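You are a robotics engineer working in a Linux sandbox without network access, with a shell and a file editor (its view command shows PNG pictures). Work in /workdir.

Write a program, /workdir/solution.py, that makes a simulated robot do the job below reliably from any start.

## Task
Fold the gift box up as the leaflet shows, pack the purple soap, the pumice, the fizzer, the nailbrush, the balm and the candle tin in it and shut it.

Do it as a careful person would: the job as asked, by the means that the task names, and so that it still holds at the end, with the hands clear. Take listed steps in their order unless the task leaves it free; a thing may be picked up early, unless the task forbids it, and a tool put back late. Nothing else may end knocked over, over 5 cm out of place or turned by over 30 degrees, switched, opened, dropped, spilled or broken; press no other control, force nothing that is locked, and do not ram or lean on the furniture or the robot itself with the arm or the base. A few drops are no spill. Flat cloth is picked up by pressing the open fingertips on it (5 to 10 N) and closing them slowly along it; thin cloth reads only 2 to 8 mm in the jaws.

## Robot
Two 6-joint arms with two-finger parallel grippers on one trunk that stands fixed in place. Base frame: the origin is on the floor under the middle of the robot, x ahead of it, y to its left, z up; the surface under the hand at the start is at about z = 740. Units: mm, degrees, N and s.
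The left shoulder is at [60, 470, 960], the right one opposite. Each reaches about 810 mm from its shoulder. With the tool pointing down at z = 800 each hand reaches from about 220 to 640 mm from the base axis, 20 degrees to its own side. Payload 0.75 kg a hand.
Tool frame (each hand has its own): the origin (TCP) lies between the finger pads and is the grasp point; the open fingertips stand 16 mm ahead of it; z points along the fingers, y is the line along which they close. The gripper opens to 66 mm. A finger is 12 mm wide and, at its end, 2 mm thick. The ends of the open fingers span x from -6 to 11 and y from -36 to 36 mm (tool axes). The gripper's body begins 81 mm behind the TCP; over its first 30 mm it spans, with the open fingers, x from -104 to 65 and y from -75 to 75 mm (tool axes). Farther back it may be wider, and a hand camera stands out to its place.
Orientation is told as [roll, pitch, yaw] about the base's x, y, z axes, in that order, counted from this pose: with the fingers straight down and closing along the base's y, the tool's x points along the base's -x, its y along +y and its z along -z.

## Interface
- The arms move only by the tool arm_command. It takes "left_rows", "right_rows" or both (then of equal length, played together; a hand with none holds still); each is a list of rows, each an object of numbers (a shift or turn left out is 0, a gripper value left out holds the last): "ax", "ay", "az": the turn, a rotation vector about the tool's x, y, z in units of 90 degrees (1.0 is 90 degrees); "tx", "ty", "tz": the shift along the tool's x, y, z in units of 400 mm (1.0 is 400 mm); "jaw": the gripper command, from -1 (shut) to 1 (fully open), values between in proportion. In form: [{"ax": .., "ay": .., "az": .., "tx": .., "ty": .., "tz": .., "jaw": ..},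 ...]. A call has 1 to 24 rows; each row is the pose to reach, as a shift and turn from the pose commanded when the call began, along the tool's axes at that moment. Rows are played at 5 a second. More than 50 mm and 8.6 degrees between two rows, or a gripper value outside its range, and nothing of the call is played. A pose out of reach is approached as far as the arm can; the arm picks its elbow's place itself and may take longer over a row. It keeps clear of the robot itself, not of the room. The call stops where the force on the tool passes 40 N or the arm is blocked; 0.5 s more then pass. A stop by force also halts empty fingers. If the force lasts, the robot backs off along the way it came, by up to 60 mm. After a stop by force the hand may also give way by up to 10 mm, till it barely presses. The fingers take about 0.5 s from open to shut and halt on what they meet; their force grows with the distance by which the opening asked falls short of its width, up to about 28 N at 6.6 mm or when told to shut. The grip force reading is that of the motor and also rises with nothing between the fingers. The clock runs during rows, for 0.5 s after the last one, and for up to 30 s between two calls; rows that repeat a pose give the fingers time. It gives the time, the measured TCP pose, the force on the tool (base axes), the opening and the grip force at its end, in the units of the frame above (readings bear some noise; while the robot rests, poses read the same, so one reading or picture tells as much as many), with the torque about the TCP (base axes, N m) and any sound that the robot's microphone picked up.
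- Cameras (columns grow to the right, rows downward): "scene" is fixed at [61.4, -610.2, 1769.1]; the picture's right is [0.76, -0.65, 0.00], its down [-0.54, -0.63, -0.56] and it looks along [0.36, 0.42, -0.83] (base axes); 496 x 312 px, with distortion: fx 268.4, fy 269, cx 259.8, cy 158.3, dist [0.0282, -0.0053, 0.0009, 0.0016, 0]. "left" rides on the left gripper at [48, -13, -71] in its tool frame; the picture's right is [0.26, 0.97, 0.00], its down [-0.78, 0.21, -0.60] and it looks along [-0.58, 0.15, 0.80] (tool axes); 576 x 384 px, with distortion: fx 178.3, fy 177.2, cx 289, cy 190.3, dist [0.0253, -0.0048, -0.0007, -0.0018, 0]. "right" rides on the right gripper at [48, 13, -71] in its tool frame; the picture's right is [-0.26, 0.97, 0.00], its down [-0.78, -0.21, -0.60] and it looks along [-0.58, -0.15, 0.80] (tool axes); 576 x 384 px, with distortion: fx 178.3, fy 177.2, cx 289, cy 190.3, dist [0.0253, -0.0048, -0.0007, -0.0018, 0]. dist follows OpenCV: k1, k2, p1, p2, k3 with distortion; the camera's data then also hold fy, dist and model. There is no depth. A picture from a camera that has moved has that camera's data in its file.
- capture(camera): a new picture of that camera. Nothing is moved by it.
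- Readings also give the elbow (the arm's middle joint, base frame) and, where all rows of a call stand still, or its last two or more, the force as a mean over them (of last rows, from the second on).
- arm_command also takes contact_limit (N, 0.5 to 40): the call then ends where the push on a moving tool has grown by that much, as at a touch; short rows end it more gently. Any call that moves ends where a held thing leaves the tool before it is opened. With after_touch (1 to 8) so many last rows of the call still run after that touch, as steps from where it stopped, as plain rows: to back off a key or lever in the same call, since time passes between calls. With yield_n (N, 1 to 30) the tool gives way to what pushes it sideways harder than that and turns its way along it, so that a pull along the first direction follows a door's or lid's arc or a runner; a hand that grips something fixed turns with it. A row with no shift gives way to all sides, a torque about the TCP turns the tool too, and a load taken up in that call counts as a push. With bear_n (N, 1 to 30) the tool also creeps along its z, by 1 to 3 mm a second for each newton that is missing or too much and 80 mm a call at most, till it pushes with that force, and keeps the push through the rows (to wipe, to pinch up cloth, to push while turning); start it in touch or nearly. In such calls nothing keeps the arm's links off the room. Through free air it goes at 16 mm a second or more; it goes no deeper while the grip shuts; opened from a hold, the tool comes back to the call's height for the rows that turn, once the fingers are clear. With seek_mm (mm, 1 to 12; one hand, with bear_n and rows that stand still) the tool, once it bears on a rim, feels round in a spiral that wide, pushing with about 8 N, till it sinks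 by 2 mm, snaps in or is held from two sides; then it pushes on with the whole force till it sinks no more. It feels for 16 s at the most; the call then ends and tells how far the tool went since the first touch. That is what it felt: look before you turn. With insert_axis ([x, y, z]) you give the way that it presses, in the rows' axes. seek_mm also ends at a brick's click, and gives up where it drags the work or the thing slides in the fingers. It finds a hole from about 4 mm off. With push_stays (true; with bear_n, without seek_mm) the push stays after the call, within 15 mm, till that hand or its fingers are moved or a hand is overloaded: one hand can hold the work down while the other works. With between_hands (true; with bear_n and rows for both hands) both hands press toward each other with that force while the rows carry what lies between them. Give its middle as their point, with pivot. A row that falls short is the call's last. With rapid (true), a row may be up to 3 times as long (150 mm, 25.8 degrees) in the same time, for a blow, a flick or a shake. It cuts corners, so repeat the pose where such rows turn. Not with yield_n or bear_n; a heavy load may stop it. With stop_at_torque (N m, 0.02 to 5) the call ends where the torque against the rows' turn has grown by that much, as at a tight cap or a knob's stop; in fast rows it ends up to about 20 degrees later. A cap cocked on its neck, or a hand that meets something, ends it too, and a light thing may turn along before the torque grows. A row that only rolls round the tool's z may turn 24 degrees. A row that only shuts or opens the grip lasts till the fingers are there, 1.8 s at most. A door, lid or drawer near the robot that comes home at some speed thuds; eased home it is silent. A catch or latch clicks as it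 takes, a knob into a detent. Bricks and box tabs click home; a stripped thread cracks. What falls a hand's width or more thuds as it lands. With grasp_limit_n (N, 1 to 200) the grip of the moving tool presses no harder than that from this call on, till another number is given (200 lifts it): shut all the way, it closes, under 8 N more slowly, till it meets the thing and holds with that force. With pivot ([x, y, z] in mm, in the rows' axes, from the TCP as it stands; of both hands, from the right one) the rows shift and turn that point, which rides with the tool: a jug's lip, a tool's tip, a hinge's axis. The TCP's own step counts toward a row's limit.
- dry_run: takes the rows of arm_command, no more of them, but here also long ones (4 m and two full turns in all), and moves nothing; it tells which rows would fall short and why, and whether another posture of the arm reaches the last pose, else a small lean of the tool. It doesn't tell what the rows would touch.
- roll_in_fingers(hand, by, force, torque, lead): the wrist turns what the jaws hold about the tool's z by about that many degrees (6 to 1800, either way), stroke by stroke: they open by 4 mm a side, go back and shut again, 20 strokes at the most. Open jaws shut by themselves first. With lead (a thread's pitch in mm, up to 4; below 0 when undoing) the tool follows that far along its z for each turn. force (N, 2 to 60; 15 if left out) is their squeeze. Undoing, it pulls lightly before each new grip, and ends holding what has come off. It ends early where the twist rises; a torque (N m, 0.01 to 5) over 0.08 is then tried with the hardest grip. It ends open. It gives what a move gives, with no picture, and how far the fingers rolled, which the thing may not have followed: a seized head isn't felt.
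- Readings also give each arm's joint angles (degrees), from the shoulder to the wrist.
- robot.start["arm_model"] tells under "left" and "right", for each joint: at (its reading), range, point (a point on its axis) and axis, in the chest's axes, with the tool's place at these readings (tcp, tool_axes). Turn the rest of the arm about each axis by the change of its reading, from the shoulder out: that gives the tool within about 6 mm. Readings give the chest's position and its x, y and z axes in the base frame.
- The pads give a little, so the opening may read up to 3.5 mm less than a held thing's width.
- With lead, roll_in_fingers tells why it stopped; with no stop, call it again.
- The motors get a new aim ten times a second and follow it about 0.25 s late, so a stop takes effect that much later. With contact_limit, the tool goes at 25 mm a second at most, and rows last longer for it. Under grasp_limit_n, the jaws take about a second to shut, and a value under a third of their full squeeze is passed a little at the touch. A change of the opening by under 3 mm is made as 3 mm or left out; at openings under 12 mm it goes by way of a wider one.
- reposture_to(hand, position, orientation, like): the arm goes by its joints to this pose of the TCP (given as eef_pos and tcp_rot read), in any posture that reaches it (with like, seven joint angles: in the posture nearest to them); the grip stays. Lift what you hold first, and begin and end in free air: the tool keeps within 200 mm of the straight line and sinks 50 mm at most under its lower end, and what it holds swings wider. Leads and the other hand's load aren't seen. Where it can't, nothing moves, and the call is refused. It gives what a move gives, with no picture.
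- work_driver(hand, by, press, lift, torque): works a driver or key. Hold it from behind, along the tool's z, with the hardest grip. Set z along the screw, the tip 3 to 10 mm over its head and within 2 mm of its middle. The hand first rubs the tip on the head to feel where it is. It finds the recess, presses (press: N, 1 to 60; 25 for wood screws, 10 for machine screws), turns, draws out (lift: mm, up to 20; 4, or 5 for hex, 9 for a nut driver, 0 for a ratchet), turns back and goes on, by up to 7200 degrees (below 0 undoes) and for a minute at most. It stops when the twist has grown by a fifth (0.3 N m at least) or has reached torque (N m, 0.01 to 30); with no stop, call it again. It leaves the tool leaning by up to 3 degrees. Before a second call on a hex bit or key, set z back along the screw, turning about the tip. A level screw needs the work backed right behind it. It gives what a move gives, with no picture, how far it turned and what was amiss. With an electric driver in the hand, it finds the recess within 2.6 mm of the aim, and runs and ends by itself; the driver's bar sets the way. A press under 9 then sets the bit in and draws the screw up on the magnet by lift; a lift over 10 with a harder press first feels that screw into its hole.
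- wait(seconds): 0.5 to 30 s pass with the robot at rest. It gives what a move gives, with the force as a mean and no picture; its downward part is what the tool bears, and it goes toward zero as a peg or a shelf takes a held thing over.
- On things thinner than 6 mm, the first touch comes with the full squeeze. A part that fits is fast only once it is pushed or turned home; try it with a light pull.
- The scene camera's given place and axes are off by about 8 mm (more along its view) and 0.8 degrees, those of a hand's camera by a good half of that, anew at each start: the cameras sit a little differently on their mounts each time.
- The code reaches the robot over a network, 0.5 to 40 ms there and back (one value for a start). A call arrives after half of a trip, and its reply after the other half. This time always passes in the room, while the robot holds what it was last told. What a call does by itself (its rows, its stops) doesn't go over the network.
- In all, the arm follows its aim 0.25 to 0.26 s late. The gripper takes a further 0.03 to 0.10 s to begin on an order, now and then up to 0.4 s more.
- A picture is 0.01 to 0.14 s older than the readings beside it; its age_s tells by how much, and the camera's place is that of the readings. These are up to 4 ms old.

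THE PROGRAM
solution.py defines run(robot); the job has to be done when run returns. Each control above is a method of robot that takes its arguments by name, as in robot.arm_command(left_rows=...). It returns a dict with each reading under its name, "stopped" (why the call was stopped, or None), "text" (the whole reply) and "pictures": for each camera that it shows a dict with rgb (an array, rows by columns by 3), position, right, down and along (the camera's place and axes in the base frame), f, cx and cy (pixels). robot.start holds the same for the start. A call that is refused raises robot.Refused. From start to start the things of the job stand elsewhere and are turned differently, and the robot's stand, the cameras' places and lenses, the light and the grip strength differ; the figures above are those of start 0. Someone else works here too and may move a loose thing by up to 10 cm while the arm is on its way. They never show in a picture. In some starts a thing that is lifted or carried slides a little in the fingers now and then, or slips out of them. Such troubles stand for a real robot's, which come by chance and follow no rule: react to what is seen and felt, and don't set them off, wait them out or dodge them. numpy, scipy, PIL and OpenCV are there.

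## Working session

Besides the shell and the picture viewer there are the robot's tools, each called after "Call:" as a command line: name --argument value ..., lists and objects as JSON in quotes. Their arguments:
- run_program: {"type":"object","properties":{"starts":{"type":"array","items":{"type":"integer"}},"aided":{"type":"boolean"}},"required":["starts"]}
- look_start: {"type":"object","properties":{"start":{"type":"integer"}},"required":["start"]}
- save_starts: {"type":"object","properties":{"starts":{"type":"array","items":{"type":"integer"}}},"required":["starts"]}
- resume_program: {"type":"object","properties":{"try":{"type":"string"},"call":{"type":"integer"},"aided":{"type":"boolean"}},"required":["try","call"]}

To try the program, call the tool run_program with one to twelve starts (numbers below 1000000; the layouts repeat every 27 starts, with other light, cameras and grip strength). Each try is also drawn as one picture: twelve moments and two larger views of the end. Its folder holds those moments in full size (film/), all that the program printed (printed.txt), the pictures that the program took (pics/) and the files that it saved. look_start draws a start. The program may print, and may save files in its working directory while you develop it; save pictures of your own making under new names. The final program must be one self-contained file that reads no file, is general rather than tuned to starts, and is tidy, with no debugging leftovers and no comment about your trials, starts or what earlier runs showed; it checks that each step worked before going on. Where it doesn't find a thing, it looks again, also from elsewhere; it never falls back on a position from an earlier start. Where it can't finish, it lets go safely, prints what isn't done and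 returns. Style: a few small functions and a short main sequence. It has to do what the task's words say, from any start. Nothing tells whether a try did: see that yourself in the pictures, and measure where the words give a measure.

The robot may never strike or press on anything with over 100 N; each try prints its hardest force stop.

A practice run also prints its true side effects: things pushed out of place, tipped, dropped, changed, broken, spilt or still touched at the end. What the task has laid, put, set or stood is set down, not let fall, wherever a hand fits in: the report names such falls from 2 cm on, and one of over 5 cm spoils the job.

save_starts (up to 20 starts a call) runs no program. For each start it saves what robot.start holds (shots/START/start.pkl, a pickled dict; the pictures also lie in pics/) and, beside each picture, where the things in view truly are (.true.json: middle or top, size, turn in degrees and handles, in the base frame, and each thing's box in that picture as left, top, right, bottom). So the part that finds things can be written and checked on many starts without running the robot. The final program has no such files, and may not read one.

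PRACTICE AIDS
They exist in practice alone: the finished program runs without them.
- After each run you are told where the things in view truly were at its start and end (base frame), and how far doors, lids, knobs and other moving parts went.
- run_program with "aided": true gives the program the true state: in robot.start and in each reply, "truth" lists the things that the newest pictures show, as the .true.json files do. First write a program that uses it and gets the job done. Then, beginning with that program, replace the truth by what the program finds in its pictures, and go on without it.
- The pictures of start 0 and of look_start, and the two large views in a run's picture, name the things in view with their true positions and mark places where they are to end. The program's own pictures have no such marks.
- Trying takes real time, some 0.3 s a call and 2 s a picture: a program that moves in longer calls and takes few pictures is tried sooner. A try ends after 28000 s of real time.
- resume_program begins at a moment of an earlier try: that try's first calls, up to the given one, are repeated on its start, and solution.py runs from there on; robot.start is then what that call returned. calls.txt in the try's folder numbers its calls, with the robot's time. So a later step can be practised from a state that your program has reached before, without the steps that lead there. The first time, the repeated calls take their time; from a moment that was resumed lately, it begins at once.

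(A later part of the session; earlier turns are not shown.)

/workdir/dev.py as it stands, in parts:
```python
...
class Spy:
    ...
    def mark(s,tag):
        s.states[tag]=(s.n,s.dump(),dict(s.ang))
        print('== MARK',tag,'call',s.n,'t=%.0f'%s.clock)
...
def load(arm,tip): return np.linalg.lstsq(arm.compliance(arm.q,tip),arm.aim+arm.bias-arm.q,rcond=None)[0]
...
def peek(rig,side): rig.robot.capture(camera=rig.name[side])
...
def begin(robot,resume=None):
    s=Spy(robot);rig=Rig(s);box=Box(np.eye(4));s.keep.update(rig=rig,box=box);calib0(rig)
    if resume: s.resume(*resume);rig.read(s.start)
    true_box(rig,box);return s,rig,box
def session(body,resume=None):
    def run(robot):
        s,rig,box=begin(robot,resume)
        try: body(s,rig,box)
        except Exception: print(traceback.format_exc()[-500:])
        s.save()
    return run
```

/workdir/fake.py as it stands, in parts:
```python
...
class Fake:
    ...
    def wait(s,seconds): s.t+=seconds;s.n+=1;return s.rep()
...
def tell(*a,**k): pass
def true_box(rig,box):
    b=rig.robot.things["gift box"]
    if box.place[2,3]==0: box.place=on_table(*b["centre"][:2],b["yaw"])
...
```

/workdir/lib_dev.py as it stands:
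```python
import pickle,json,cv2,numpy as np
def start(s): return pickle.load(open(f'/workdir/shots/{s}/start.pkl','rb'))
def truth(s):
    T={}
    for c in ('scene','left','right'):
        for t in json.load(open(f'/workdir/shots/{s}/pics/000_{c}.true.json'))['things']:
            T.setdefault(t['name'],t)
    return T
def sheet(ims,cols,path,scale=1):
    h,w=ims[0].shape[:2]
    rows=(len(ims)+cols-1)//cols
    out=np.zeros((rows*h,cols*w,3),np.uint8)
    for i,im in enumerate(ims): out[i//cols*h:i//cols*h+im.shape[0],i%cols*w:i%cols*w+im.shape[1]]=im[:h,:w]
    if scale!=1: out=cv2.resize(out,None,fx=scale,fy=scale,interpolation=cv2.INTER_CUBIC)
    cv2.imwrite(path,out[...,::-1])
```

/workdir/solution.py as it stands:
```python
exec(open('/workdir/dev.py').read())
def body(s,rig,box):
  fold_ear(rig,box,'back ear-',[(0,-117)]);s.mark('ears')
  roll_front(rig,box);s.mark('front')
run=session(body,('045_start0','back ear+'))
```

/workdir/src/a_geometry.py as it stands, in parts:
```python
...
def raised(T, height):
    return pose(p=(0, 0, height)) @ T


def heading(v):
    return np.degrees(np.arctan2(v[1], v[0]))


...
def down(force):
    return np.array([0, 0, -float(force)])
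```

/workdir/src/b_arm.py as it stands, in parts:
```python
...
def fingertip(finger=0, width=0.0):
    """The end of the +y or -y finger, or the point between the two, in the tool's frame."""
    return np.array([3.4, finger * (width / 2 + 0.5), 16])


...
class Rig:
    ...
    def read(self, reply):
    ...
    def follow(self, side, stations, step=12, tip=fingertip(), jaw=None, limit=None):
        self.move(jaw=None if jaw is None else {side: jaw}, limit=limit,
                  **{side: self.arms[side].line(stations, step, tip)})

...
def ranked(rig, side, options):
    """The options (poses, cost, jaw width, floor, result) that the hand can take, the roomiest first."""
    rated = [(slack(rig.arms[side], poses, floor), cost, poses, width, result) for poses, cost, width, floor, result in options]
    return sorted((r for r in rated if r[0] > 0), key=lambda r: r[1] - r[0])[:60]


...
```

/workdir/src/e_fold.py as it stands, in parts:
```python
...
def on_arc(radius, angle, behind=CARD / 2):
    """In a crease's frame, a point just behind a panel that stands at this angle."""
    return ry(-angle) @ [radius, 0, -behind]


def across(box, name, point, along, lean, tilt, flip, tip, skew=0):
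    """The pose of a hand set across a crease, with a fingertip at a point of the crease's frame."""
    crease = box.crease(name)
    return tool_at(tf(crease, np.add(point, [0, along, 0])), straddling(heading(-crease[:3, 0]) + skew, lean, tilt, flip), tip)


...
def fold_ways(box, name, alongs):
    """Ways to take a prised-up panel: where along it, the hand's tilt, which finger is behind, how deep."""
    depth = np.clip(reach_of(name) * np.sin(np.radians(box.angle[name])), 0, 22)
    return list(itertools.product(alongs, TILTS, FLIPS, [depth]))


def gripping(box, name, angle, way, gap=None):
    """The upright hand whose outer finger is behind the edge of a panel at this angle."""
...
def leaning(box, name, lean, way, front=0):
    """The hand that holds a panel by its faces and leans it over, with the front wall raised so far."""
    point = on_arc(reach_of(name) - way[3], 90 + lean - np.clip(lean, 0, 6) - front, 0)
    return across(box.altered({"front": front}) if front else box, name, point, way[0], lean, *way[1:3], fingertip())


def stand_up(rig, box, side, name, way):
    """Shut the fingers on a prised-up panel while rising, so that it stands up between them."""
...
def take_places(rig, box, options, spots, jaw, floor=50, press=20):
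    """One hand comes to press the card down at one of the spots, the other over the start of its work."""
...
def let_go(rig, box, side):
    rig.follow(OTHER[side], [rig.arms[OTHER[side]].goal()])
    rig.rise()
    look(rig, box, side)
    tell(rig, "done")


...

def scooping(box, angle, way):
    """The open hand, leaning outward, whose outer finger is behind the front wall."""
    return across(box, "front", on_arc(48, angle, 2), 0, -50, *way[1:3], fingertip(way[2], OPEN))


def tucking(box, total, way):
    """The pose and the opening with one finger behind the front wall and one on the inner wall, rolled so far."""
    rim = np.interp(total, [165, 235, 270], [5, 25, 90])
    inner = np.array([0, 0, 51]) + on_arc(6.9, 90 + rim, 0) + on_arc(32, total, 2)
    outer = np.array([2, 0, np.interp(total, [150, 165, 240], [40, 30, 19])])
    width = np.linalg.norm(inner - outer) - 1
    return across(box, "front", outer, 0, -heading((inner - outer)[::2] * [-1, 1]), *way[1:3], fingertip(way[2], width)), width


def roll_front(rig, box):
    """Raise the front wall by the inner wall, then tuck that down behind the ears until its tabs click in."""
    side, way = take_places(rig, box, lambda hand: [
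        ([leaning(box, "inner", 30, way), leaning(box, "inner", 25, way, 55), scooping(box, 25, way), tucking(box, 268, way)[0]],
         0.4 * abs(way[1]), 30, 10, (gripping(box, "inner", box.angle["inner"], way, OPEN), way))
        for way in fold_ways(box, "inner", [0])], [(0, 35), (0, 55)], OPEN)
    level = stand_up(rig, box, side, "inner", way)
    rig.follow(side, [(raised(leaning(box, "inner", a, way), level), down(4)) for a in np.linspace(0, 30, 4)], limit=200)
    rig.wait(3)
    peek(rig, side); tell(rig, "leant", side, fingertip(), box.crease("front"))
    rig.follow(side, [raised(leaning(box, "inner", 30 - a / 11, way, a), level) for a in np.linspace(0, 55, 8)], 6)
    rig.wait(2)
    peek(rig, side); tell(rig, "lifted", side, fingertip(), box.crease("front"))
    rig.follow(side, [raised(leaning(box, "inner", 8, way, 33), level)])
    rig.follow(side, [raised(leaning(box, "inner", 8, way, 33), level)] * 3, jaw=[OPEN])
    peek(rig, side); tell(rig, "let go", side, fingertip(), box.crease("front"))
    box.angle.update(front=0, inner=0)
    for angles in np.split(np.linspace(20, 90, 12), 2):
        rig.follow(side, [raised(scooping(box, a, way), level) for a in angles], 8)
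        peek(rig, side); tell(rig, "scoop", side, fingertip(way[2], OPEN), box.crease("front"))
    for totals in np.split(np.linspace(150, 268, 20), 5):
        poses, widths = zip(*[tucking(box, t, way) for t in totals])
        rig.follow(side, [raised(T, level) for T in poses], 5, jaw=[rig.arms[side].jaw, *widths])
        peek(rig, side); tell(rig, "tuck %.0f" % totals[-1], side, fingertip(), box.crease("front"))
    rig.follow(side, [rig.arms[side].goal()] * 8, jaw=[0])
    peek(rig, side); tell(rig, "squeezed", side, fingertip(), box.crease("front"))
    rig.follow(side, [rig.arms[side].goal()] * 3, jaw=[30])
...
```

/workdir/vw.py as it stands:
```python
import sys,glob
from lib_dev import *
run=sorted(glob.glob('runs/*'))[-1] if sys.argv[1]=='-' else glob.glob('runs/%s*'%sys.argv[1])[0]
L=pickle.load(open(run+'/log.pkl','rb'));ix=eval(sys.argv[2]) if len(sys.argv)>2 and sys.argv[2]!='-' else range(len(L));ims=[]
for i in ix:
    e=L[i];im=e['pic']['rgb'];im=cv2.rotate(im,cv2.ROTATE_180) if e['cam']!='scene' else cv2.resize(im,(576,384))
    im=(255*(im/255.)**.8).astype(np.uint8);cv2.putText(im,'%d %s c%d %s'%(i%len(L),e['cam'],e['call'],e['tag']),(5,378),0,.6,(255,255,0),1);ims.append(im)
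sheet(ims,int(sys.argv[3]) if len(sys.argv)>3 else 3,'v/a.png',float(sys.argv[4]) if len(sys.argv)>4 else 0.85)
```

Call:
resume_program --try "045_start0" --call 240 --aided true

```text
start 0: the program ran to its end; ended at 510 s after 60 calls; force stops 0; side effects: none; picture: runs/047_start0/film.png
truly, at the start (base frame, mm): gift box middle [390.0, 13.0, 741.0], turned 12.0 degrees; purple soap middle [550.0, 255.0, 750.0], turned 81.0 degrees; gift box inside top [389.0, 14.0, 743.0], turned 12.0 degrees; pumice middle [572.0, 496.0, 750.0], turned 145.0 degrees; fizzer middle [681.0, -171.0, 749.0], turned 29.0 degrees; nailbrush middle [674.0, -369.0, 751.0], turned 100.0 degrees; balm middle [423.0, 543.0, 749.0], turned 128.0 degrees; candle tin middle [529.0, -372.0, 749.0], turned -107.0 degrees; gift box left back ear middle [256.0, 104.0, 741.0], turned to 0.0 degrees (shut 90.0, open 0.0); gift box back wall middle [365.0, 127.0, 741.0], turned to -0.0 degrees (shut 90.0, open 0.0); gift box left lid wing middle [242.0, 219.0, 741.0], turned to 0.0 degrees (shut 90.0, open 0.0); gift box left side middle [280.0, -11.0, 741.0], turned to 0.0 degrees (shut 90.0, open 0.0); gift box lid middle [342.0, 237.0, 741.0], turned to 0.0 degrees (shut 90.0, open 0.0); gift box right back ear middle [475.0, 150.0, 741.0], turned to 0.0 degrees (shut 90.0, open 0.0); gift box right lid wing middle [441.0, 261.0, 741.0], turned to 0.0 degrees (shut 90.0, open 0.0); gift box lid flap middle [320.0, 342.0, 741.0], turned to 0.0 degrees (shut 90.0, open 0.0)
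truly, at the end (base frame, mm): gift box middle [343.0, -2.0, 741.0], turned -2.0 degrees; purple soap middle [550.0, 255.0, 750.0], turned 81.0 degrees; gift box inside top [343.0, -1.0, 743.0], turned -2.0 degrees; pumice middle [572.0, 496.0, 750.0], turned 145.0 degrees; fizzer middle [681.0, -171.0, 749.0], turned 29.0 degrees; nailbrush middle [674.0, -369.0, 751.0], turned 100.0 degrees; balm middle [423.0, 543.0, 749.0], turned 128.0 degrees; candle tin middle [529.0, -372.0, 749.0], turned -107.0 degrees; gift box inner wall middle [340.0, -98.0, 812.0], turned to 60.2 degrees (shut 90.0, open 0.0); gift box wall top middle [339.0, -116.0, 791.0], turned to 10.1 degrees (shut 90.0, open 0.0); gift box right back ear middle [419.0, 83.0, 777.0], turned to 90.5 degrees (shut 90.0, open 0.0); gift box front wall middle [340.0, -104.0, 765.0], turned to 65.6 degrees (shut 90.0, open 0.0); gift box left back ear middle [275.0, 89.0, 776.0], turned to 89.0 degrees (shut 90.0, open 0.0); gift box right front ear middle [413.0, -89.0, 778.0], turned to 96.7 degrees (shut 90.0, open 0.0); gift box left front ear middle [270.0, -85.0, 777.0], turned to 96.8 degrees (shut 90.0, open 0.0); gift box back wall middle [347.0, 115.0, 741.0], turned to -0.0 degrees (shut 90.0, open 0.0)
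truly, parts that move: gift box left back ear turns from 90 (shut) to 0 (open) degrees: 0 at the start, -1 to 153.5 on the way, 89 at the end; gift box back wall turns from 90 (shut) to 0 (open) degrees: -0 at the start, -0.6 to 3.6 on the way, -0 at the end; gift box left lid wing turns from 90 (shut) to 0 (open) degrees: 0 at the start, 0 to 1.1 on the way, 1.1 at the end; gift box left side turns from 90 (shut) to 0 (open) degrees: 0 at the start, 0 to 86.1 on the way, 57.4 at the end; gift box lid turns from 90 (shut) to 0 (open) degrees: 0 at the start, 0 to 0.1 on the way, 0 at the end; gift box right back ear turns from 90 (shut) to 0 (open) degrees: 0 at the start, 0 to 90.7 on the way, 90.5 at the end; gift box right lid wing turns from 90 (shut) to 0 (open) degrees: 0 at the start, 0 to 26.4 on the way, 26.3 at the end; gift box lid flap turns from 90 (shut) to 0 (open) degrees: 0 at the start, 0 to 17.5 on the way, 17.5 at the end
    . left gap 19 room 25 22
    left -1 (0, -117)
251 ear [346.0, 0.0] -1.0 inner=18 fe-=89 fe+=89 s-=86 be-=70 | p[14.  7. 45.] e[-1.6  4.6  1.3] L[-2.  -6.7  0.5] F8 w2.0
253 ear [348.0, -1.0] -2.0 inner=18 fe-=89 be+=91 fe+=89 s-=85 be-=153 | p[-38.   8.  25.] e[0.7 3.5 1. ] L[-4.  -6.5  1. ] F9 w2.0
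259 done [348.0, -1.0] -2.0 inner=18 fe-=89 be+=91 fe+=89 s-=82 be-=89
== MARK ears call 259 t=444
    . right gap 1 room 30 30
    right (0, 0, -1, np.float64(15.419948019309876)) (0, 55)
271 rise [347.0, 1.0] -2.0 inner=76 rim=10 fe-=89 be+=91 fe+=89 s-=82 be-=89 | p[ 0. -3. 32.] e[ 2.  -2.7 -1.8] L[-3.1  2.8 -5.8] F8 w2.7
274 leant [346.0, 1.0] -3.0 inner=106 rim=10 fe-=89 be+=91 fe+=89 s-=82 be-=89 | p[41. -4. 30.] e[-2.7 -3.9 -1.3] L[ 1.9  0.  -1.4] F5 w2.0
277 lifted [347.0, 2.0] -2.0 tilt3 inner=69 rim=5 fe-=89 back=3 be+=91 fe+=89 front=39 s-=82 be-=89 | p[25. -1. 77.] e[ 3.2 -1.5 -2.4] L[-4.5  3.  -0.1] F10 w2.0
280 let go [347.0, 2.0] -2.0 inner=60 rim=1 fe-=89 be+=91 fe+=89 front=17 s-=82 be-=89 | p[47. -3. 66.] e[-0.4 -2.7  0.7] L[-1.5  2.  -2.1] F7 w66.0
282 scoop [347.0, 3.0] -2.0 inner=60 rim=1 fe-=89 be+=91 fe+=89 front=39 be-=89 | p[41.  4. 33.] e[ 9.4  3.6 -3. ] L[-9.   2.7 -3.9] F9 w66.0
284 scoop [348.0, 4.0] -2.0 inner=60 rim=1 fe-=89 be+=91 fe+=89 front=83 be-=89 | p[ 3.  4. 54.] e[1.1 4.1 6.4] L[ -9.5   5.  -12.3] F13 w64.9
286 tuck 169 [348.0, 4.0] -2.0 inner=60 rim=1 fe-=114 be+=91 fe+=108 front=93 s-=80 be-=89 | p[-23.   5.  73.] e[-8.4  4.6 25.9] L[-13.    8.3 -28.5] F18 w46.9
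288 tuck 193 [348.0, 4.0] -2.0 inner=60 rim=2 fe-=132 be+=91 fe+=145 front=100 be-=89 | p[-29.   5.  67.] e[-13.9   4.7  28.9] L[ -3.7   3.5 -26. ] F31 w40.8
290 tuck 218 [348.0, 4.0] -2.0 inner=60 rim=2 fe-=138 be+=91 fe+=146 front=102 be-=89 | p[-31.   5.  63.] e[-17.5   4.6  32.8] L[ -6.5   6.  -29.5] F31 w35.0
292 tuck 243 [348.0, 4.0] -2.0 inner=60 rim=4 fe-=149 be+=91 fe+=149 front=106 be-=89 | p[-29.   4.  57.] e[-20.2   4.5  33.8] L[ -4.4   5.3 -29.2] F30 w21.1
294 tuck 268 [348.0, 4.0] -2.0 inner=69 rim=3 fe-=142 be+=91 fe+=142 front=106 s-=65 be-=89 | p[-26.   5.  53.] e[-22.5   5.5  34.2] L[  1.5   1.4 -26.1] F28 w13.6
296 squeezed [348.0, 4.0] -2.0 inner=66 rim=9 fe-=151 be+=91 fe+=151 front=110 s-=62 be-=89 | p[-26.   5.  51.] e[-21.9   5.5  32.7] L[  2.6   0.6 -24.3] F31 w0.0
300 done [343.0, -2.0] -2.0 inner=60 rim=10 fe-=97 be+=90 s+=63 fe+=97 front=66 be-=89
== MARK front call 300 t=510
```

```bash
cd /workdir; python3 - <<'E'
p='src/e_fold.py';s=open(p).read()
a=s.index('def scooping')
s=s[:a]+'''def scooping(box, angle, way):
    """The open hand, leaning outward, whose outer finger is behind the front wall."""
    radius, lean = np.interp(angle, [15, 45], [44, 38]), np.interp(angle, [15, 60], [-52, -60])
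    return across(box, "front", on_arc(radius, angle, 2), 0, lean, *way[1:3], fingertip(way[2], OPEN))


def tucking(box, total, way):
    """The pose and the opening with one finger behind the front wall and one on the inner wall, rolled so far."""
    rim, radius, height = (np.interp(total, [140, 180, 230, 270], values)
                           for values in ([0, 10, 40, 90], [27, 23, 26, 30], [39, 36, 29, 22]))
    inner = np.array([0, 0, 51]) + on_arc(6.9, 90 + rim, 0) + on_arc(radius, total, 2)
    outer = np.array([2, 0, height])
    width = np.linalg.norm(inner - outer) - 1
    return across(box, "front", outer, 0, -heading((inner - outer)[::2] * [-1, 1]), *way[1:3], fingertip(way[2], width)), width


def lift_front(rig, box, side, way):
    level = stand_up(rig, box, side, "inner", way)
    rig.follow(side, [(raised(leaning(box, "inner", a, way), level), down(4)) for a in np.linspace(0, 34, 4)], limit=200)
    rig.wait(3)
    peek(rig, side); tell(rig, "leant", side, fingertip(), box.crease("front"))
    rig.follow(side, [raised(leaning(box, "inner", 34 - a / 9, way, a), level) for a in np.linspace(0, 62, 8)], 6)
    rig.wait(2)
    peek(rig, side); tell(rig, "lifted", side, fingertip(), box.crease("front"))
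    rig.follow(side, [raised(leaning(box, "inner", 5, way, 30), level)])
    rig.follow(side, [raised(leaning(box, "inner", 5, way, 30), level)] * 3, jaw=[OPEN])
    peek(rig, side); tell(rig, "let go", side, fingertip(), box.crease("front"))
    return level


def tuck_front(rig, box, side, way, level):
    crease = box.crease("front")[:3, :3]
    for angles in np.split(np.linspace(12, 88, 12), 2):
        rig.follow(side, [(raised(scooping(box, a, way), level), crease @ on_arc(0, a, -4.5 * (a > 20))) for a in angles], 8)
        peek(rig, side); tell(rig, "scoop", side, fingertip(way[2], OPEN), box.crease("front"))
    force = crease @ [-5, 0, -2]
    rig.follow(side, [(raised(tucking(box, 140, way)[0], level), force)] * 4, jaw=[OPEN, tucking(box, 140, way)[1]])
    for totals in np.split(np.linspace(144, 270, 20), 5):
        poses, widths = zip(*[tucking(box, t, way) for t in totals])
        rig.follow(side, [(raised(T, level), force) for T in poses], 5, jaw=[rig.arms[side].jaw, *widths])
        peek(rig, side); tell(rig, "tuck %.0f" % totals[-1], side, fingertip(), box.crease("front"))
    rig.follow(side, [(raised(poses[-1], level), force)] * 6, jaw=[0])
    peek(rig, side); tell(rig, "squeezed", side, fingertip(), box.crease("front"))
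    rig.follow(side, [(raised(poses[-1], level - 4), force + down(12))], 2)
    peek(rig, side); tell(rig, "pressed", side, fingertip(), box.crease("front"))
    rig.follow(side, [raised(poses[-1], level)] * 3, jaw=[30])


def roll_front(rig, box):
    """Raise the front wall by the inner wall, then tuck that down behind the ears until its tabs click in."""
    side, way = take_places(rig, box, lambda hand: [
        ([leaning(box, "inner", 34, way), leaning(box, "inner", 27, way, 62), scooping(box, 25, way), tucking(box, 268, way)[0]],
         0.4 * abs(way[1]), 30, 10, (gripping(box, "inner", box.angle["inner"], way, OPEN), way))
        for way in fold_ways(box, "inner", [0])], [(0, 35), (0, 55)], OPEN)
    level = lift_front(rig, box, side, way)
    rig.robot.keep["loc"] = side, way, level
    rig.robot.mark("lifted")
    tuck_front(rig, box, side, way, level)
    let_go(rig, box, side)
'''
open(p,'w').write(s)
p='dev.py';s=open(p).read()
s=s.replace("    true_box(rig,box);return s,rig,box","    if not resume: true_box(rig,box)\n    return s,rig,box")
open(p,'w').write(s)
E
python3 fake.py | tail -30
```

```text
    . left gap 19 room 25 22
    left -1 (0, -117)
== MARK ears call 259 t=38
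    . right gap 1 room 8 30
    right (0, 24, -1, np.float64(15.419948019309876)) (0, 55)
== MARK lifted call 281 t=78
GAP 56 5 17
GAP 58 0 17
GAP 58 1 17
GAP 58 2 17
GAP 58 3 17
GAP 58 4 17
GAP 58 5 17
GAP 60 0 16
GAP 60 1 16
GAP 60 2 15
GAP 60 3 14
GAP 63 1 17
GAP 63 2 9
GAP 64 0 14
GAP 64 1 15
GAP 64 2 11
GAP 64 3 12
GAP 64 4 13
GAP 64 5 15
== MARK front call 305 t=103
robot time 102.7 cpu 0.7835903167724609
```

```bash
cd /workdir; sed -i 's/key=lambda r: r\[1\] - r\[0\])\[:60\]/key=lambda r: r[1] - r[0])/' src/b_arm.py; python3 fake.py | tail -30
```

```text
    . left gap 19 room 25 22
    left -1 (0, -117)
== MARK ears call 259 t=38
    . right gap 15 room 27 11
    right (0, 0, -1, np.float64(15.419948019309876)) (0, 55)
== MARK lifted call 280 t=77
== MARK front call 304 t=101
robot time 101.0 cpu 0.9633457660675049
```

Call:
resume_program --try "045_start0" --call 240 --aided true

```text
start 0: the program ran to its end; ended at 509 s after 59 calls; force stops 1, the hardest at 42 N; side effects: gift box is still touched; gift box front is still touched; gift box roll is still touched; gift box inner is still touched; picture: runs/048_start0/film.png
truly, at the start (base frame, mm): gift box middle [390.0, 13.0, 741.0], turned 12.0 degrees; purple soap middle [550.0, 255.0, 750.0], turned 81.0 degrees; gift box inside top [389.0, 14.0, 743.0], turned 12.0 degrees; pumice middle [572.0, 496.0, 750.0], turned 145.0 degrees; fizzer middle [681.0, -171.0, 749.0], turned 29.0 degrees; nailbrush middle [674.0, -369.0, 751.0], turned 100.0 degrees; balm middle [423.0, 543.0, 749.0], turned 128.0 degrees; candle tin middle [529.0, -372.0, 749.0], turned -107.0 degrees; gift box left back ear middle [256.0, 104.0, 741.0], turned to 0.0 degrees (shut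 90.0, open 0.0); gift box back wall middle [365.0, 127.0, 741.0], turned to -0.0 degrees (shut 90.0, open 0.0); gift box left lid wing middle [242.0, 219.0, 741.0], turned to 0.0 degrees (shut 90.0, open 0.0); gift box left side middle [280.0, -11.0, 741.0], turned to 0.0 degrees (shut 90.0, open 0.0); gift box lid middle [342.0, 237.0, 741.0], turned to 0.0 degrees (shut 90.0, open 0.0); gift box right back ear middle [475.0, 150.0, 741.0], turned to 0.0 degrees (shut 90.0, open 0.0); gift box right lid wing middle [441.0, 261.0, 741.0], turned to 0.0 degrees (shut 90.0, open 0.0); gift box lid flap middle [320.0, 342.0, 741.0], turned to 0.0 degrees (shut 90.0, open 0.0)
truly, at the end (base frame, mm): gift box middle [348.0, 4.0, 741.0], turned -2.0 degrees; purple soap middle [550.0, 255.0, 750.0], turned 81.0 degrees; gift box inside top [348.0, 6.0, 743.0], turned -2.0 degrees; pumice middle [572.0, 496.0, 750.0], turned 145.0 degrees; fizzer middle [681.0, -171.0, 749.0], turned 29.0 degrees; nailbrush middle [674.0, -369.0, 751.0], turned 100.0 degrees; balm middle [423.0, 543.0, 749.0], turned 128.0 degrees; candle tin middle [529.0, -372.0, 749.0], turned -107.0 degrees; gift box wall top middle [346.0, -86.0, 796.0], turned to 17.9 degrees (shut 90.0, open 0.0); gift box inner wall middle [346.0, -68.0, 780.0], turned to 120.1 degrees (shut 90.0, open 0.0); gift box front wall middle [346.0, -87.0, 767.0], turned to 90.4 degrees (shut 90.0, open 0.0); gift box back wall middle [352.0, 121.0, 742.0], turned to 0.1 degrees (shut 90.0, open 0.0); gift box left back ear middle [291.0, 95.0, 769.0], turned to 88.6 degrees (shut 90.0, open 0.0); gift box right front ear middle [406.0, -85.0, 770.0], turned to 90.5 degrees (shut 90.0, open 0.0); gift box right back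 ear middle [411.0, 90.0, 769.0], turned to 90.6 degrees (shut 90.0, open 0.0); gift box left front ear middle [286.0, -82.0, 770.0], turned to 90.5 degrees (shut 90.0, open 0.0)
truly, parts that move: gift box left back ear turns from 90 (shut) to 0 (open) degrees: 0 at the start, -1 to 152.7 on the way, 88.6 at the end; gift box back wall turns from 90 (shut) to 0 (open) degrees: -0 at the start, -0.3 to 2.6 on the way, 0.1 at the end; gift box left lid wing turns from 90 (shut) to 0 (open) degrees: 0 at the start, 0 to 1.1 on the way, 1.1 at the end; gift box left side turns from 90 (shut) to 0 (open) degrees: 0 at the start, 0 to 86.8 on the way, 84.9 at the end; gift box lid turns from 90 (shut) to 0 (open) degrees: 0 at the start, 0 to 0.1 on the way, 0.1 at the end; gift box right back ear turns from 90 (shut) to 0 (open) degrees: 0 at the start, 0 to 90.7 on the way, 90.6 at the end; gift box right lid wing turns from 90 (shut) to 0 (open) degrees: 0 at the start, 0 to 26.4 on the way, 26.3 at the end; gift box lid flap turns from 90 (shut) to 0 (open) degrees: 0 at the start, 0 to 17.5 on the way, 17.5 at the end
r=18 fe-=89 be+=91 fe+=89 s-=82 be-=89
== MARK ears call 259 t=445
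    . right gap 15 room 27 11
    right (0, 0, -1, np.float64(15.419948019309876)) (0, 55)
271 rise [348.0, 1.0] -2.0 inner=78 rim=10 fe-=89 be+=91 fe+=89 s-=82 be-=89 | p[-0. -3. 32.] e[ 1.5 -3.1 -1.5] L[-3.2  3.1 -6.4] F10 w2.4
274 leant [347.0, 1.0] -2.0 inner=111 rim=9 fe-=89 be+=91 fe+=89 s-=82 be-=89 | p[39. -3. 28.] e[-2.8 -3.3 -1.5] L[ 2.6 -0.6 -1. ] F5 w2.0
277 lifted [348.0, 1.0] -2.0 tilt2 inner=62 rim=3 fe-=89 back=2 be+=91 fe+=89 front=50 s-=82 be-=89 | p[17. -1. 81.] e[ 2.5 -1.4 -1.6] L[-4.5  3.  -0.5] F11 w2.0
280 let go [347.0, 2.0] -2.0 inner=63 rim=1 fe-=89 be+=91 fe+=89 front=24 s-=82 be-=89 | p[50. -2. 62.] e[-0.6 -1.5  0. ] L[-0.5  0.9 -0.2] F9 w66.0
== MARK lifted call 280 t=487
283 scoop [347.0, 2.0] -2.0 inner=63 rim=1 fe-=89 be+=91 fe+=89 front=46 be-=89 | p[26.  0. 28.] e[-1.1 -0.1  3. ] L[-7.4  3.1 -3.2] F7 w66.0
285 scoop [347.0, 2.0] -2.0 inner=63 rim=1 fe-=89 be+=91 fe+=89 front=83 be-=89 | p[ 2. -2. 36.] e[-1.6 -2.1 -0.4] L[-4.6  0.7 -0.2] F8 w66.0
288 tuck 164 [347.0, 2.0] -2.0 inner=67 rim=2 fe-=90 be+=91 fe+=89 front=89 be-=89 | p[-15.  -5.  52.] e[-3.9 -5.2  0.8] L[-4.9  1.5 -3.2] F4 w39.4
290 tuck 190 [347.0, 2.0] -2.0 inner=84 rim=5 fe-=97 be+=91 fe+=94 front=91 be-=89 | p[-16.  -5.  46.] e[-4.  -5.3  2.4] L[-4.8  1.8 -5.2] F4 w33.0
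292 tuck 217 [348.0, 3.0] -2.0 inner=88 rim=9 fe-=99 be+=91 fe+=96 front=92 s-=82 be-=89 | p[-17.  -4.  45.] e[-5.7 -3.7  9.3] L[-11.2   5.5 -14.9] F23 w29.6
294 tuck 243 [348.0, 4.0] -2.0 inner=99 rim=6 fe-=96 be+=91 fe+=94 front=91 s-=82 be-=89 | p[-17.  -2.  45.] e[-7.9 -2.3 17.8] L[-16.3   9.2 -24.9] F35 w26.2
296 tuck 270 [348.0, 4.0] -2.0 inner=116 rim=16 fe-=91 be+=91 fe+=91 front=91 s-=84 be-=89 | p[-14.  -2.  40.] e[-10.4  -1.6  19.5] L[-11.3   6.4 -22.6] F28 w20.7
298 squeezed [348.0, 4.0] -2.0 inner=119 rim=15 fe-=91 be+=91 fe+=91 front=90 s-=84 be-=89 | p[-13.  -2.  39.] e[-10.   -1.5  19.2] L[-11.3   6.3 -22.6] F28 w20.1
,
    ~~~~~~~~~^^^^^^^^^^^^^^^^^^^^^^^^^^^^^^^^^^^^^^^^^^^^^^^^^^^^^^^
              **{side: self.arms[side].line(stations, step, tip)})
              ^^^^^^^^^^^^^^^^^^^^^^^^^^^^^^^^^^^^^^^^^^^^^^^^^^^^
  File "/workdir/src/b_arm.py", line 227, in move
    raise Trouble(self.reply["stopped"] or "a move fell short")
<run_path>.Trouble: stopped in row 3 (right hand): the force on the tool passed its limit at 42 N (the readings are from after the stop); the commanded pose is now the measured one
```

```bash
cd /workdir; python3 vw.py - "[-7,-6,-5,-4,-3,-1]" 3 0.85; python3 - <<'E'
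import pickle
L=pickle.load(open('/workdir/runs/048_start0/log.pkl','rb'))
for e in L[-7:]: print(e['call'],{k:round(v,1) for k,v in e['ang'].items() if k in e['fresh']})
E
```

```text
285 {'inner': 62.6, 'rim': 1.4, 'front ear-': 89.0, 'back': 0.1, 'back ear+': 90.6, 'front ear+': 89.3, 'front': 83.1, 'back ear-': 88.6}
288 {'inner': 66.7, 'rim': 1.8, 'front ear-': 89.5, 'back': 0.1, 'back ear+': 90.6, 'front ear+': 89.4, 'front': 89.3, 'back ear-': 88.6}
290 {'inner': 83.6, 'rim': 4.7, 'front ear-': 96.6, 'back': 0.1, 'back ear+': 90.6, 'front ear+': 94.5, 'front': 91.2, 'back ear-': 88.6}
292 {'inner': 87.8, 'rim': 8.8, 'front ear-': 99.2, 'back': 0.1, 'back ear+': 90.6, 'front ear+': 96.5, 'front': 91.5, 'side-': 81.7, 'back ear-': 88.6}
294 {'inner': 98.8, 'rim': 5.7, 'front ear-': 96.1, 'back': 0.1, 'back ear+': 90.6, 'front ear+': 94.4, 'front': 91.2, 'side-': 81.7, 'back ear-': 88.6}
296 {'inner': 116.4, 'rim': 15.5, 'front ear-': 90.8, 'back': 0.1, 'back ear+': 90.6, 'front ear+': 90.8, 'front': 90.6, 'side-': 84.0, 'back ear-': 88.6}
298 {'inner': 119.1, 'rim': 14.6, 'front ear-': 90.7, 'back': 0.1, 'back ear+': 90.6, 'front ear+': 90.7, 'front': 90.5, 'side-': 84.4, 'back ear-': 88.6}
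```

View /workdir/v/a.png

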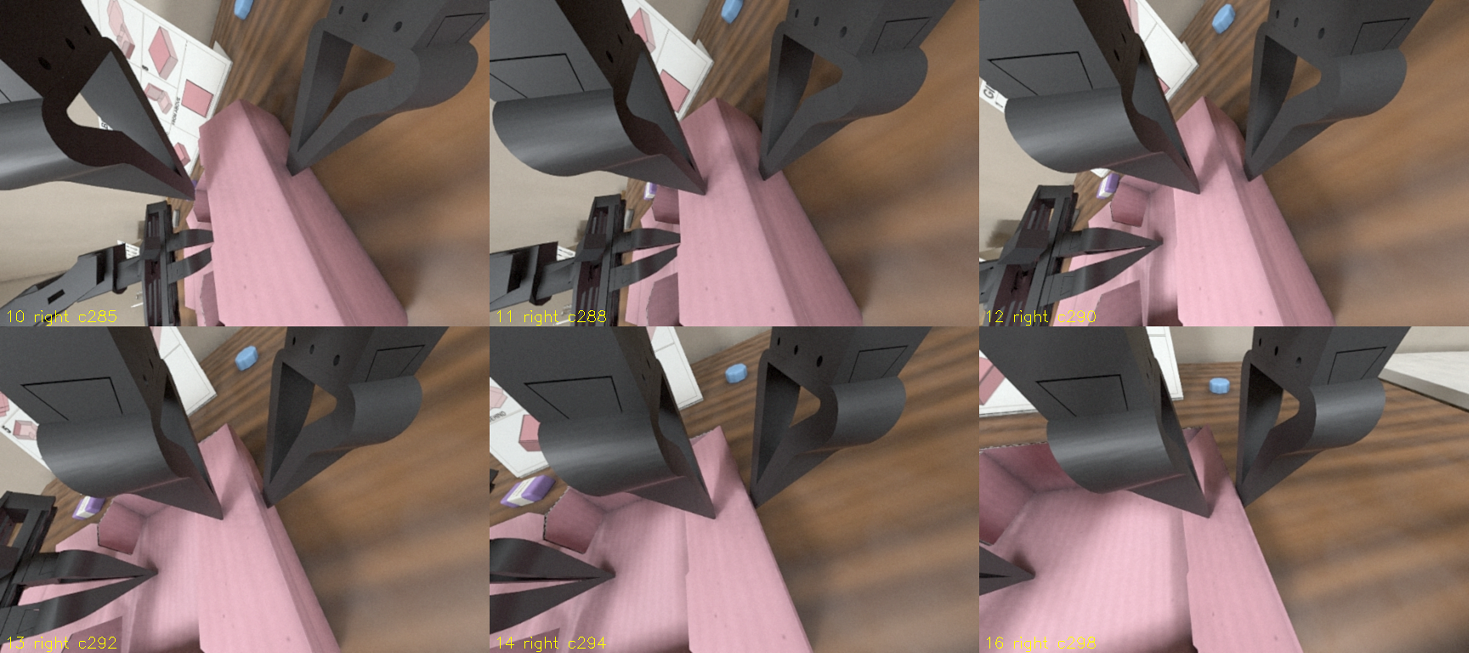

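```bash
cd /workdir; python3 - <<'E'
p='src/e_fold.py';s=open(p).read()
s=s.replace('''    rim, radius, height = (np.interp(total, [140, 180, 230, 270], values)
                           for values in ([0, 10, 40, 90], [27, 23, 26, 30], [39, 36, 29, 22]))
    inner = np.array([0, 0, 51]) + on_arc(6.9, 90 + rim, 0) + on_arc(radius, total, 2)
    outer = np.array([2, 0, height])
''','''    front, rim, radius, height = (np.interp(total, [140, 180, 230, 270], values) for values in (
        [83, 80, 83, 90], [0, 6, 25, 80], [32, 33, 33, 33], [37, 34, 26, 20]))
    inner = on_arc(51, front, 0) + on_arc(6.9, front + rim, 0) + on_arc(radius, total, 2)
    outer = on_arc(height, front, 2)
''')
s=s.replace('''    force = crease @ [-5, 0, -2]
''','''    force = crease @ [-3, 0, -2]
''')
s=s.replace('''        rig.follow(side, [(raised(T, level), force) for T in poses], 5, jaw''','''        force = crease @ [-np.interp(totals[-1], [190, 270], [2, 6]), 0, -3]
        rig.follow(side, [(raised(T, level), force) for T in poses], 5, jaw''')
open(p,'w').write(s)
E
cat > solution.py <<'E'
exec(open('/workdir/dev.py').read())
def body(s,rig,box):
  side,way,level=s.keep['loc']
  tuck_front(rig,box,side,way,level);let_go(rig,box,side);s.mark('front')
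run=session(body,('048_start0','lifted'))
E
python3 fake.py | tail -30
```

```text
== MARK front call 304 t=24
robot time 24.200000000000003 cpu 0.1340320110321045
```

Call:
resume_program --try "048_start0" --call 280 --aided true

```text
start 0: the program ran to its end; ended at 506 s after 15 calls; force stops 1, the hardest at 40 N; side effects: gift box is still touched; gift box front is still touched; gift box inner is still touched; picture: runs/049_start0/film.png
truly, at the start (base frame, mm): gift box middle [390.0, 13.0, 741.0], turned 12.0 degrees; purple soap middle [550.0, 255.0, 750.0], turned 81.0 degrees; gift box inside top [389.0, 14.0, 743.0], turned 12.0 degrees; pumice middle [572.0, 496.0, 750.0], turned 145.0 degrees; fizzer middle [681.0, -171.0, 749.0], turned 29.0 degrees; nailbrush middle [674.0, -369.0, 751.0], turned 100.0 degrees; balm middle [423.0, 543.0, 749.0], turned 128.0 degrees; candle tin middle [529.0, -372.0, 749.0], turned -107.0 degrees; gift box left back ear middle [256.0, 104.0, 741.0], turned to 0.0 degrees (shut 90.0, open 0.0); gift box back wall middle [365.0, 127.0, 741.0], turned to -0.0 degrees (shut 90.0, open 0.0); gift box left lid wing middle [242.0, 219.0, 741.0], turned to 0.0 degrees (shut 90.0, open 0.0); gift box left side middle [280.0, -11.0, 741.0], turned to 0.0 degrees (shut 90.0, open 0.0); gift box lid middle [342.0, 237.0, 741.0], turned to 0.0 degrees (shut 90.0, open 0.0); gift box right back ear middle [475.0, 150.0, 741.0], turned to 0.0 degrees (shut 90.0, open 0.0); gift box right lid wing middle [441.0, 261.0, 741.0], turned to 0.0 degrees (shut 90.0, open 0.0); gift box lid flap middle [320.0, 342.0, 741.0], turned to 0.0 degrees (shut 90.0, open 0.0)
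truly, at the end (base frame, mm): gift box middle [348.0, 3.0, 741.0], turned -2.0 degrees; purple soap middle [550.0, 255.0, 750.0], turned 81.0 degrees; gift box inside top [348.0, 5.0, 743.0], turned -2.0 degrees; pumice middle [572.0, 496.0, 750.0], turned 145.0 degrees; fizzer middle [681.0, -171.0, 749.0], turned 29.0 degrees; nailbrush middle [674.0, -369.0, 751.0], turned 100.0 degrees; balm middle [423.0, 543.0, 749.0], turned 128.0 degrees; candle tin middle [529.0, -372.0, 749.0], turned -107.0 degrees; gift box wall top middle [345.0, -87.0, 796.0], turned to 7.6 degrees (shut 90.0, open 0.0); gift box inner wall middle [345.0, -63.0, 792.0], turned to 98.4 degrees (shut 90.0, open 0.0); gift box front wall middle [345.0, -88.0, 767.0], turned to 90.6 degrees (shut 90.0, open 0.0); gift box back wall middle [351.0, 120.0, 742.0], turned to 0.1 degrees (shut 90.0, open 0.0); gift box left back ear middle [289.0, 94.0, 770.0], turned to 88.6 degrees (shut 90.0, open 0.0); gift box right back ear middle [411.0, 89.0, 770.0], turned to 90.6 degrees (shut 90.0, open 0.0); gift box right front ear middle [406.0, -80.0, 770.0], turned to 103.7 degrees (shut 90.0, open 0.0); gift box left side middle [258.0, 6.0, 767.0], turned to 82.7 degrees (shut 90.0, open 0.0)
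truly, parts that move: gift box left back ear turns from 90 (shut) to 0 (open) degrees: 0 at the start, -1 to 152.7 on the way, 88.6 at the end; gift box back wall turns from 90 (shut) to 0 (open) degrees: -0 at the start, -0.3 to 2.6 on the way, 0.1 at the end; gift box left lid wing turns from 90 (shut) to 0 (open) degrees: 0 at the start, 0 to 1.1 on the way, 1.1 at the end; gift box left side turns from 90 (shut) to 0 (open) degrees: 0 at the start, 0 to 86.8 on the way, 82.7 at the end; gift box lid turns from 90 (shut) to 0 (open) degrees: 0 at the start, 0 to 0.1 on the way, 0.1 at the end; gift box right back ear turns from 90 (shut) to 0 (open) degrees: 0 at the start, 0 to 90.7 on the way, 90.6 at the end; gift box right lid wing turns from 90 (shut) to 0 (open) degrees: 0 at the start, 0 to 26.4 on the way, 26.3 at the end; gift box lid flap turns from 90 (shut) to 0 (open) degrees: 0 at the start, 0 to 17.5 on the way, 17.5 at the end
283 scoop [347.0, 2.0] -2.0 inner=63 rim=1 be+=91 fe+=89 front=46 s-=82 be-=89 | p[26. -0. 28.] e[-1.3 -0.3  2.8] L[-6.6  2.7 -2.4] F7 w66.0
285 scoop [347.0, 2.0] -2.0 inner=63 rim=1 be+=91 fe+=89 front=82 s-=82 be-=89 | p[ 3. -2. 37.] e[-0.5 -2.   0.1] L[-5.3  1.  -1.1] F9 w66.0
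288 tuck 164 [347.0, 2.0] -2.0 inner=82 rim=4 be+=91 fe+=89 front=76 s-=82 be-=89 | p[-8. -4. 49.] e[-0.2 -3.7 -1.3] L[-2.7  1.1 -3.5] F3 w44.5
290 tuck 190 [347.0, 2.0] -2.0 inner=94 rim=6 be+=91 fe+=97 front=82 s-=82 be-=89 | p[-13.  -4.  43.] e[-4.2 -4.4  1.9] L[-1.9  1.9 -4.7] F9 w38.8
292 tuck 217 [347.0, 2.0] -2.0 inner=97 rim=5 be+=91 fe+=110 front=92 s-=82 be-=89 | p[-17.  -4.  42.] e[-9.2 -3.9 10.4] L[ -4.1   3.1 -13.1] F18 w31.3
294 tuck 243 [347.0, 3.0] -2.0 inner=99 rim=5 be+=91 fe+=109 front=92 s-=82 be-=89 | p[-18.  -3.  45.] e[-11.2  -2.8  20.1] L[-13.4   8.2 -26.2] F34 w28.6
,
    ~~~~~~~~~^^^^^^^^^^^^^^^^^^^^^^^^^^^^^^^^^^^^^^^^^^^^^^^^^^^^^^^
              **{side: self.arms[side].line(stations, step, tip)})
              ^^^^^^^^^^^^^^^^^^^^^^^^^^^^^^^^^^^^^^^^^^^^^^^^^^^^
  File "/workdir/src/b_arm.py", line 227, in move
    raise Trouble(self.reply["stopped"] or "a move fell short")
<run_path>.Trouble: stopped in row 4 (right hand): the force on the tool passed its limit at 40 N (the readings are from after the stop); the commanded pose is now the measured one
```

```bash
cd /workdir; python3 - <<'E'
import pickle,json
from lib_dev import *
seen={}
for s in range(29):
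    for n,t in truth(s).items():
        if n not in seen: seen[n]=(s,t)
for n,(s,t) in seen.items():
    if 'gift' in n: print(s,{k:v for k,v in t.items() if k not in('box',)})
E
```

```text
0 {'name': 'gift box', 'centre': [390.0, 13.0, 741.0], 'size': [173.0, 183.0, 3.0], 'yaw': 12.0, 'tilt': 0, 'foot_top_z': [740.0, 743.0]}
0 {'name': 'gift box inside', 'top': [389.0, 14.0, 743.0], 'size': [146.0, 146.0], 'yaw': 12.0}
0 {'name': 'gift box left back ear', 'centre': [256.0, 104.0, 741.0], 'handles': [[261.0, 127.0, 741.0]], 'moves': 'turns', 'axis': [0.98, 0.21, 0.0], 'pivot': [261.0, 75.0, 741.0], 'now': 0.0, 'shut_open': [90.0, 0.0]}
0 {'name': 'gift box back wall', 'centre': [365.0, 127.0, 741.0], 'moves': 'turns', 'axis': [0.98, 0.21, 0.0], 'pivot': [371.0, 102.0, 741.0], 'now': -0.0, 'shut_open': [90.0, 0.0]}
0 {'name': 'gift box left lid wing', 'centre': [242.0, 219.0, 741.0], 'handles': [[225.0, 227.0, 741.0]], 'moves': 'turns', 'axis': [-0.21, 0.98, 0.0], 'pivot': [262.0, 220.0, 741.0], 'now': 0.0, 'shut_open': [90.0, 0.0]}
0 {'name': 'gift box left side', 'centre': [280.0, -11.0, 741.0], 'moves': 'turns', 'axis': [-0.21, 0.98, 0.0], 'pivot': [305.0, -5.0, 741.0], 'now': 0.0, 'shut_open': [90.0, 0.0]}
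0 {'name': 'gift box lid', 'centre': [342.0, 237.0, 741.0], 'moves': 'turns', 'axis': [0.98, 0.21, 0.0], 'pivot': [360.0, 152.0, 741.0], 'now': 0.0, 'shut_open': [90.0, 0.0]}
0 {'name': 'gift box right back ear', 'centre': [475.0, 150.0, 741.0], 'handles': [[466.0, 171.0, 741.0]], 'moves': 'turns', 'axis': [0.98, 0.21, 0.0], 'pivot': [482.0, 122.0, 741.0], 'now': 0.0, 'shut_open': [90.0, 0.0]}
0 {'name': 'gift box right lid wing', 'centre': [441.0, 261.0, 741.0], 'handles': [[454.0, 276.0, 741.0]], 'moves': 'turns', 'axis': [0.21, -0.98, 0.0], 'pivot': [422.0, 254.0, 741.0], 'now': 0.0, 'shut_open': [90.0, 0.0]}
0 {'name': 'gift box lid flap', 'centre': [320.0, 342.0, 741.0], 'handles': [[317.0, 356.0, 741.0]], 'moves': 'turns', 'axis': [0.98, 0.21, 0.0], 'pivot': [324.0, 321.0, 741.0], 'now': 0.0, 'shut_open': [90.0, 0.0]}
1 {'name': 'gift box left front ear', 'centre': [353.0, -165.0, 741.0], 'handles': [[375.0, -177.0, 741.0]], 'moves': 'turns', 'axis': [-0.8, -0.6, 0.0], 'pivot': [335.0, -142.0, 741.0], 'now': -0.0, 'shut_open': [90.0, 0.0]}
1 {'name': 'gift box right side', 'centre': [463.0, 63.0, 741.0], 'moves': 'turns', 'axis': [0.6, -0.8, 0.0], 'pivot': [442.0, 48.0, 741.0], 'now': -0.0, 'shut_open': [90.0, 0.0]}
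2 {'name': 'gift box front wall', 'centre': [482.0, -135.0, 741.0], 'moves': 'turns', 'axis': [-1.0, -0.06, 0.0], 'pivot': [480.0, -109.0, 741.0], 'now': -0.0, 'shut_open': [90.0, 0.0]}
4 {'name': 'gift box wall top', 'centre': [461.0, -237.0, 741.0], 'moves': 'turns', 'axis': [-1.0, -0.07, 0.0], 'pivot': [460.0, -234.0, 741.0], 'now': -0.0, 'shut_open': [90.0, 0.0]}
4 {'name': 'gift box inner wall', 'centre': [463.0, -266.0, 741.0], 'handles': [[464.0, -283.0, 741.0]], 'moves': 'turns', 'axis': [-1.0, -0.07, 0.0], 'pivot': [461.0, -241.0, 741.0], 'now': 0.0, 'shut_open': [90.0, 0.0]}
4 {'name': 'gift box right front ear', 'centre': [570.0, -201.0, 741.0], 'handles': [[568.0, -224.0, 741.0]], 'moves': 'turns', 'axis': [-1.0, -0.07, 0.0], 'pivot': [569.0, -172.0, 741.0], 'now': -0.0, 'shut_open': [90.0, 0.0]}
```

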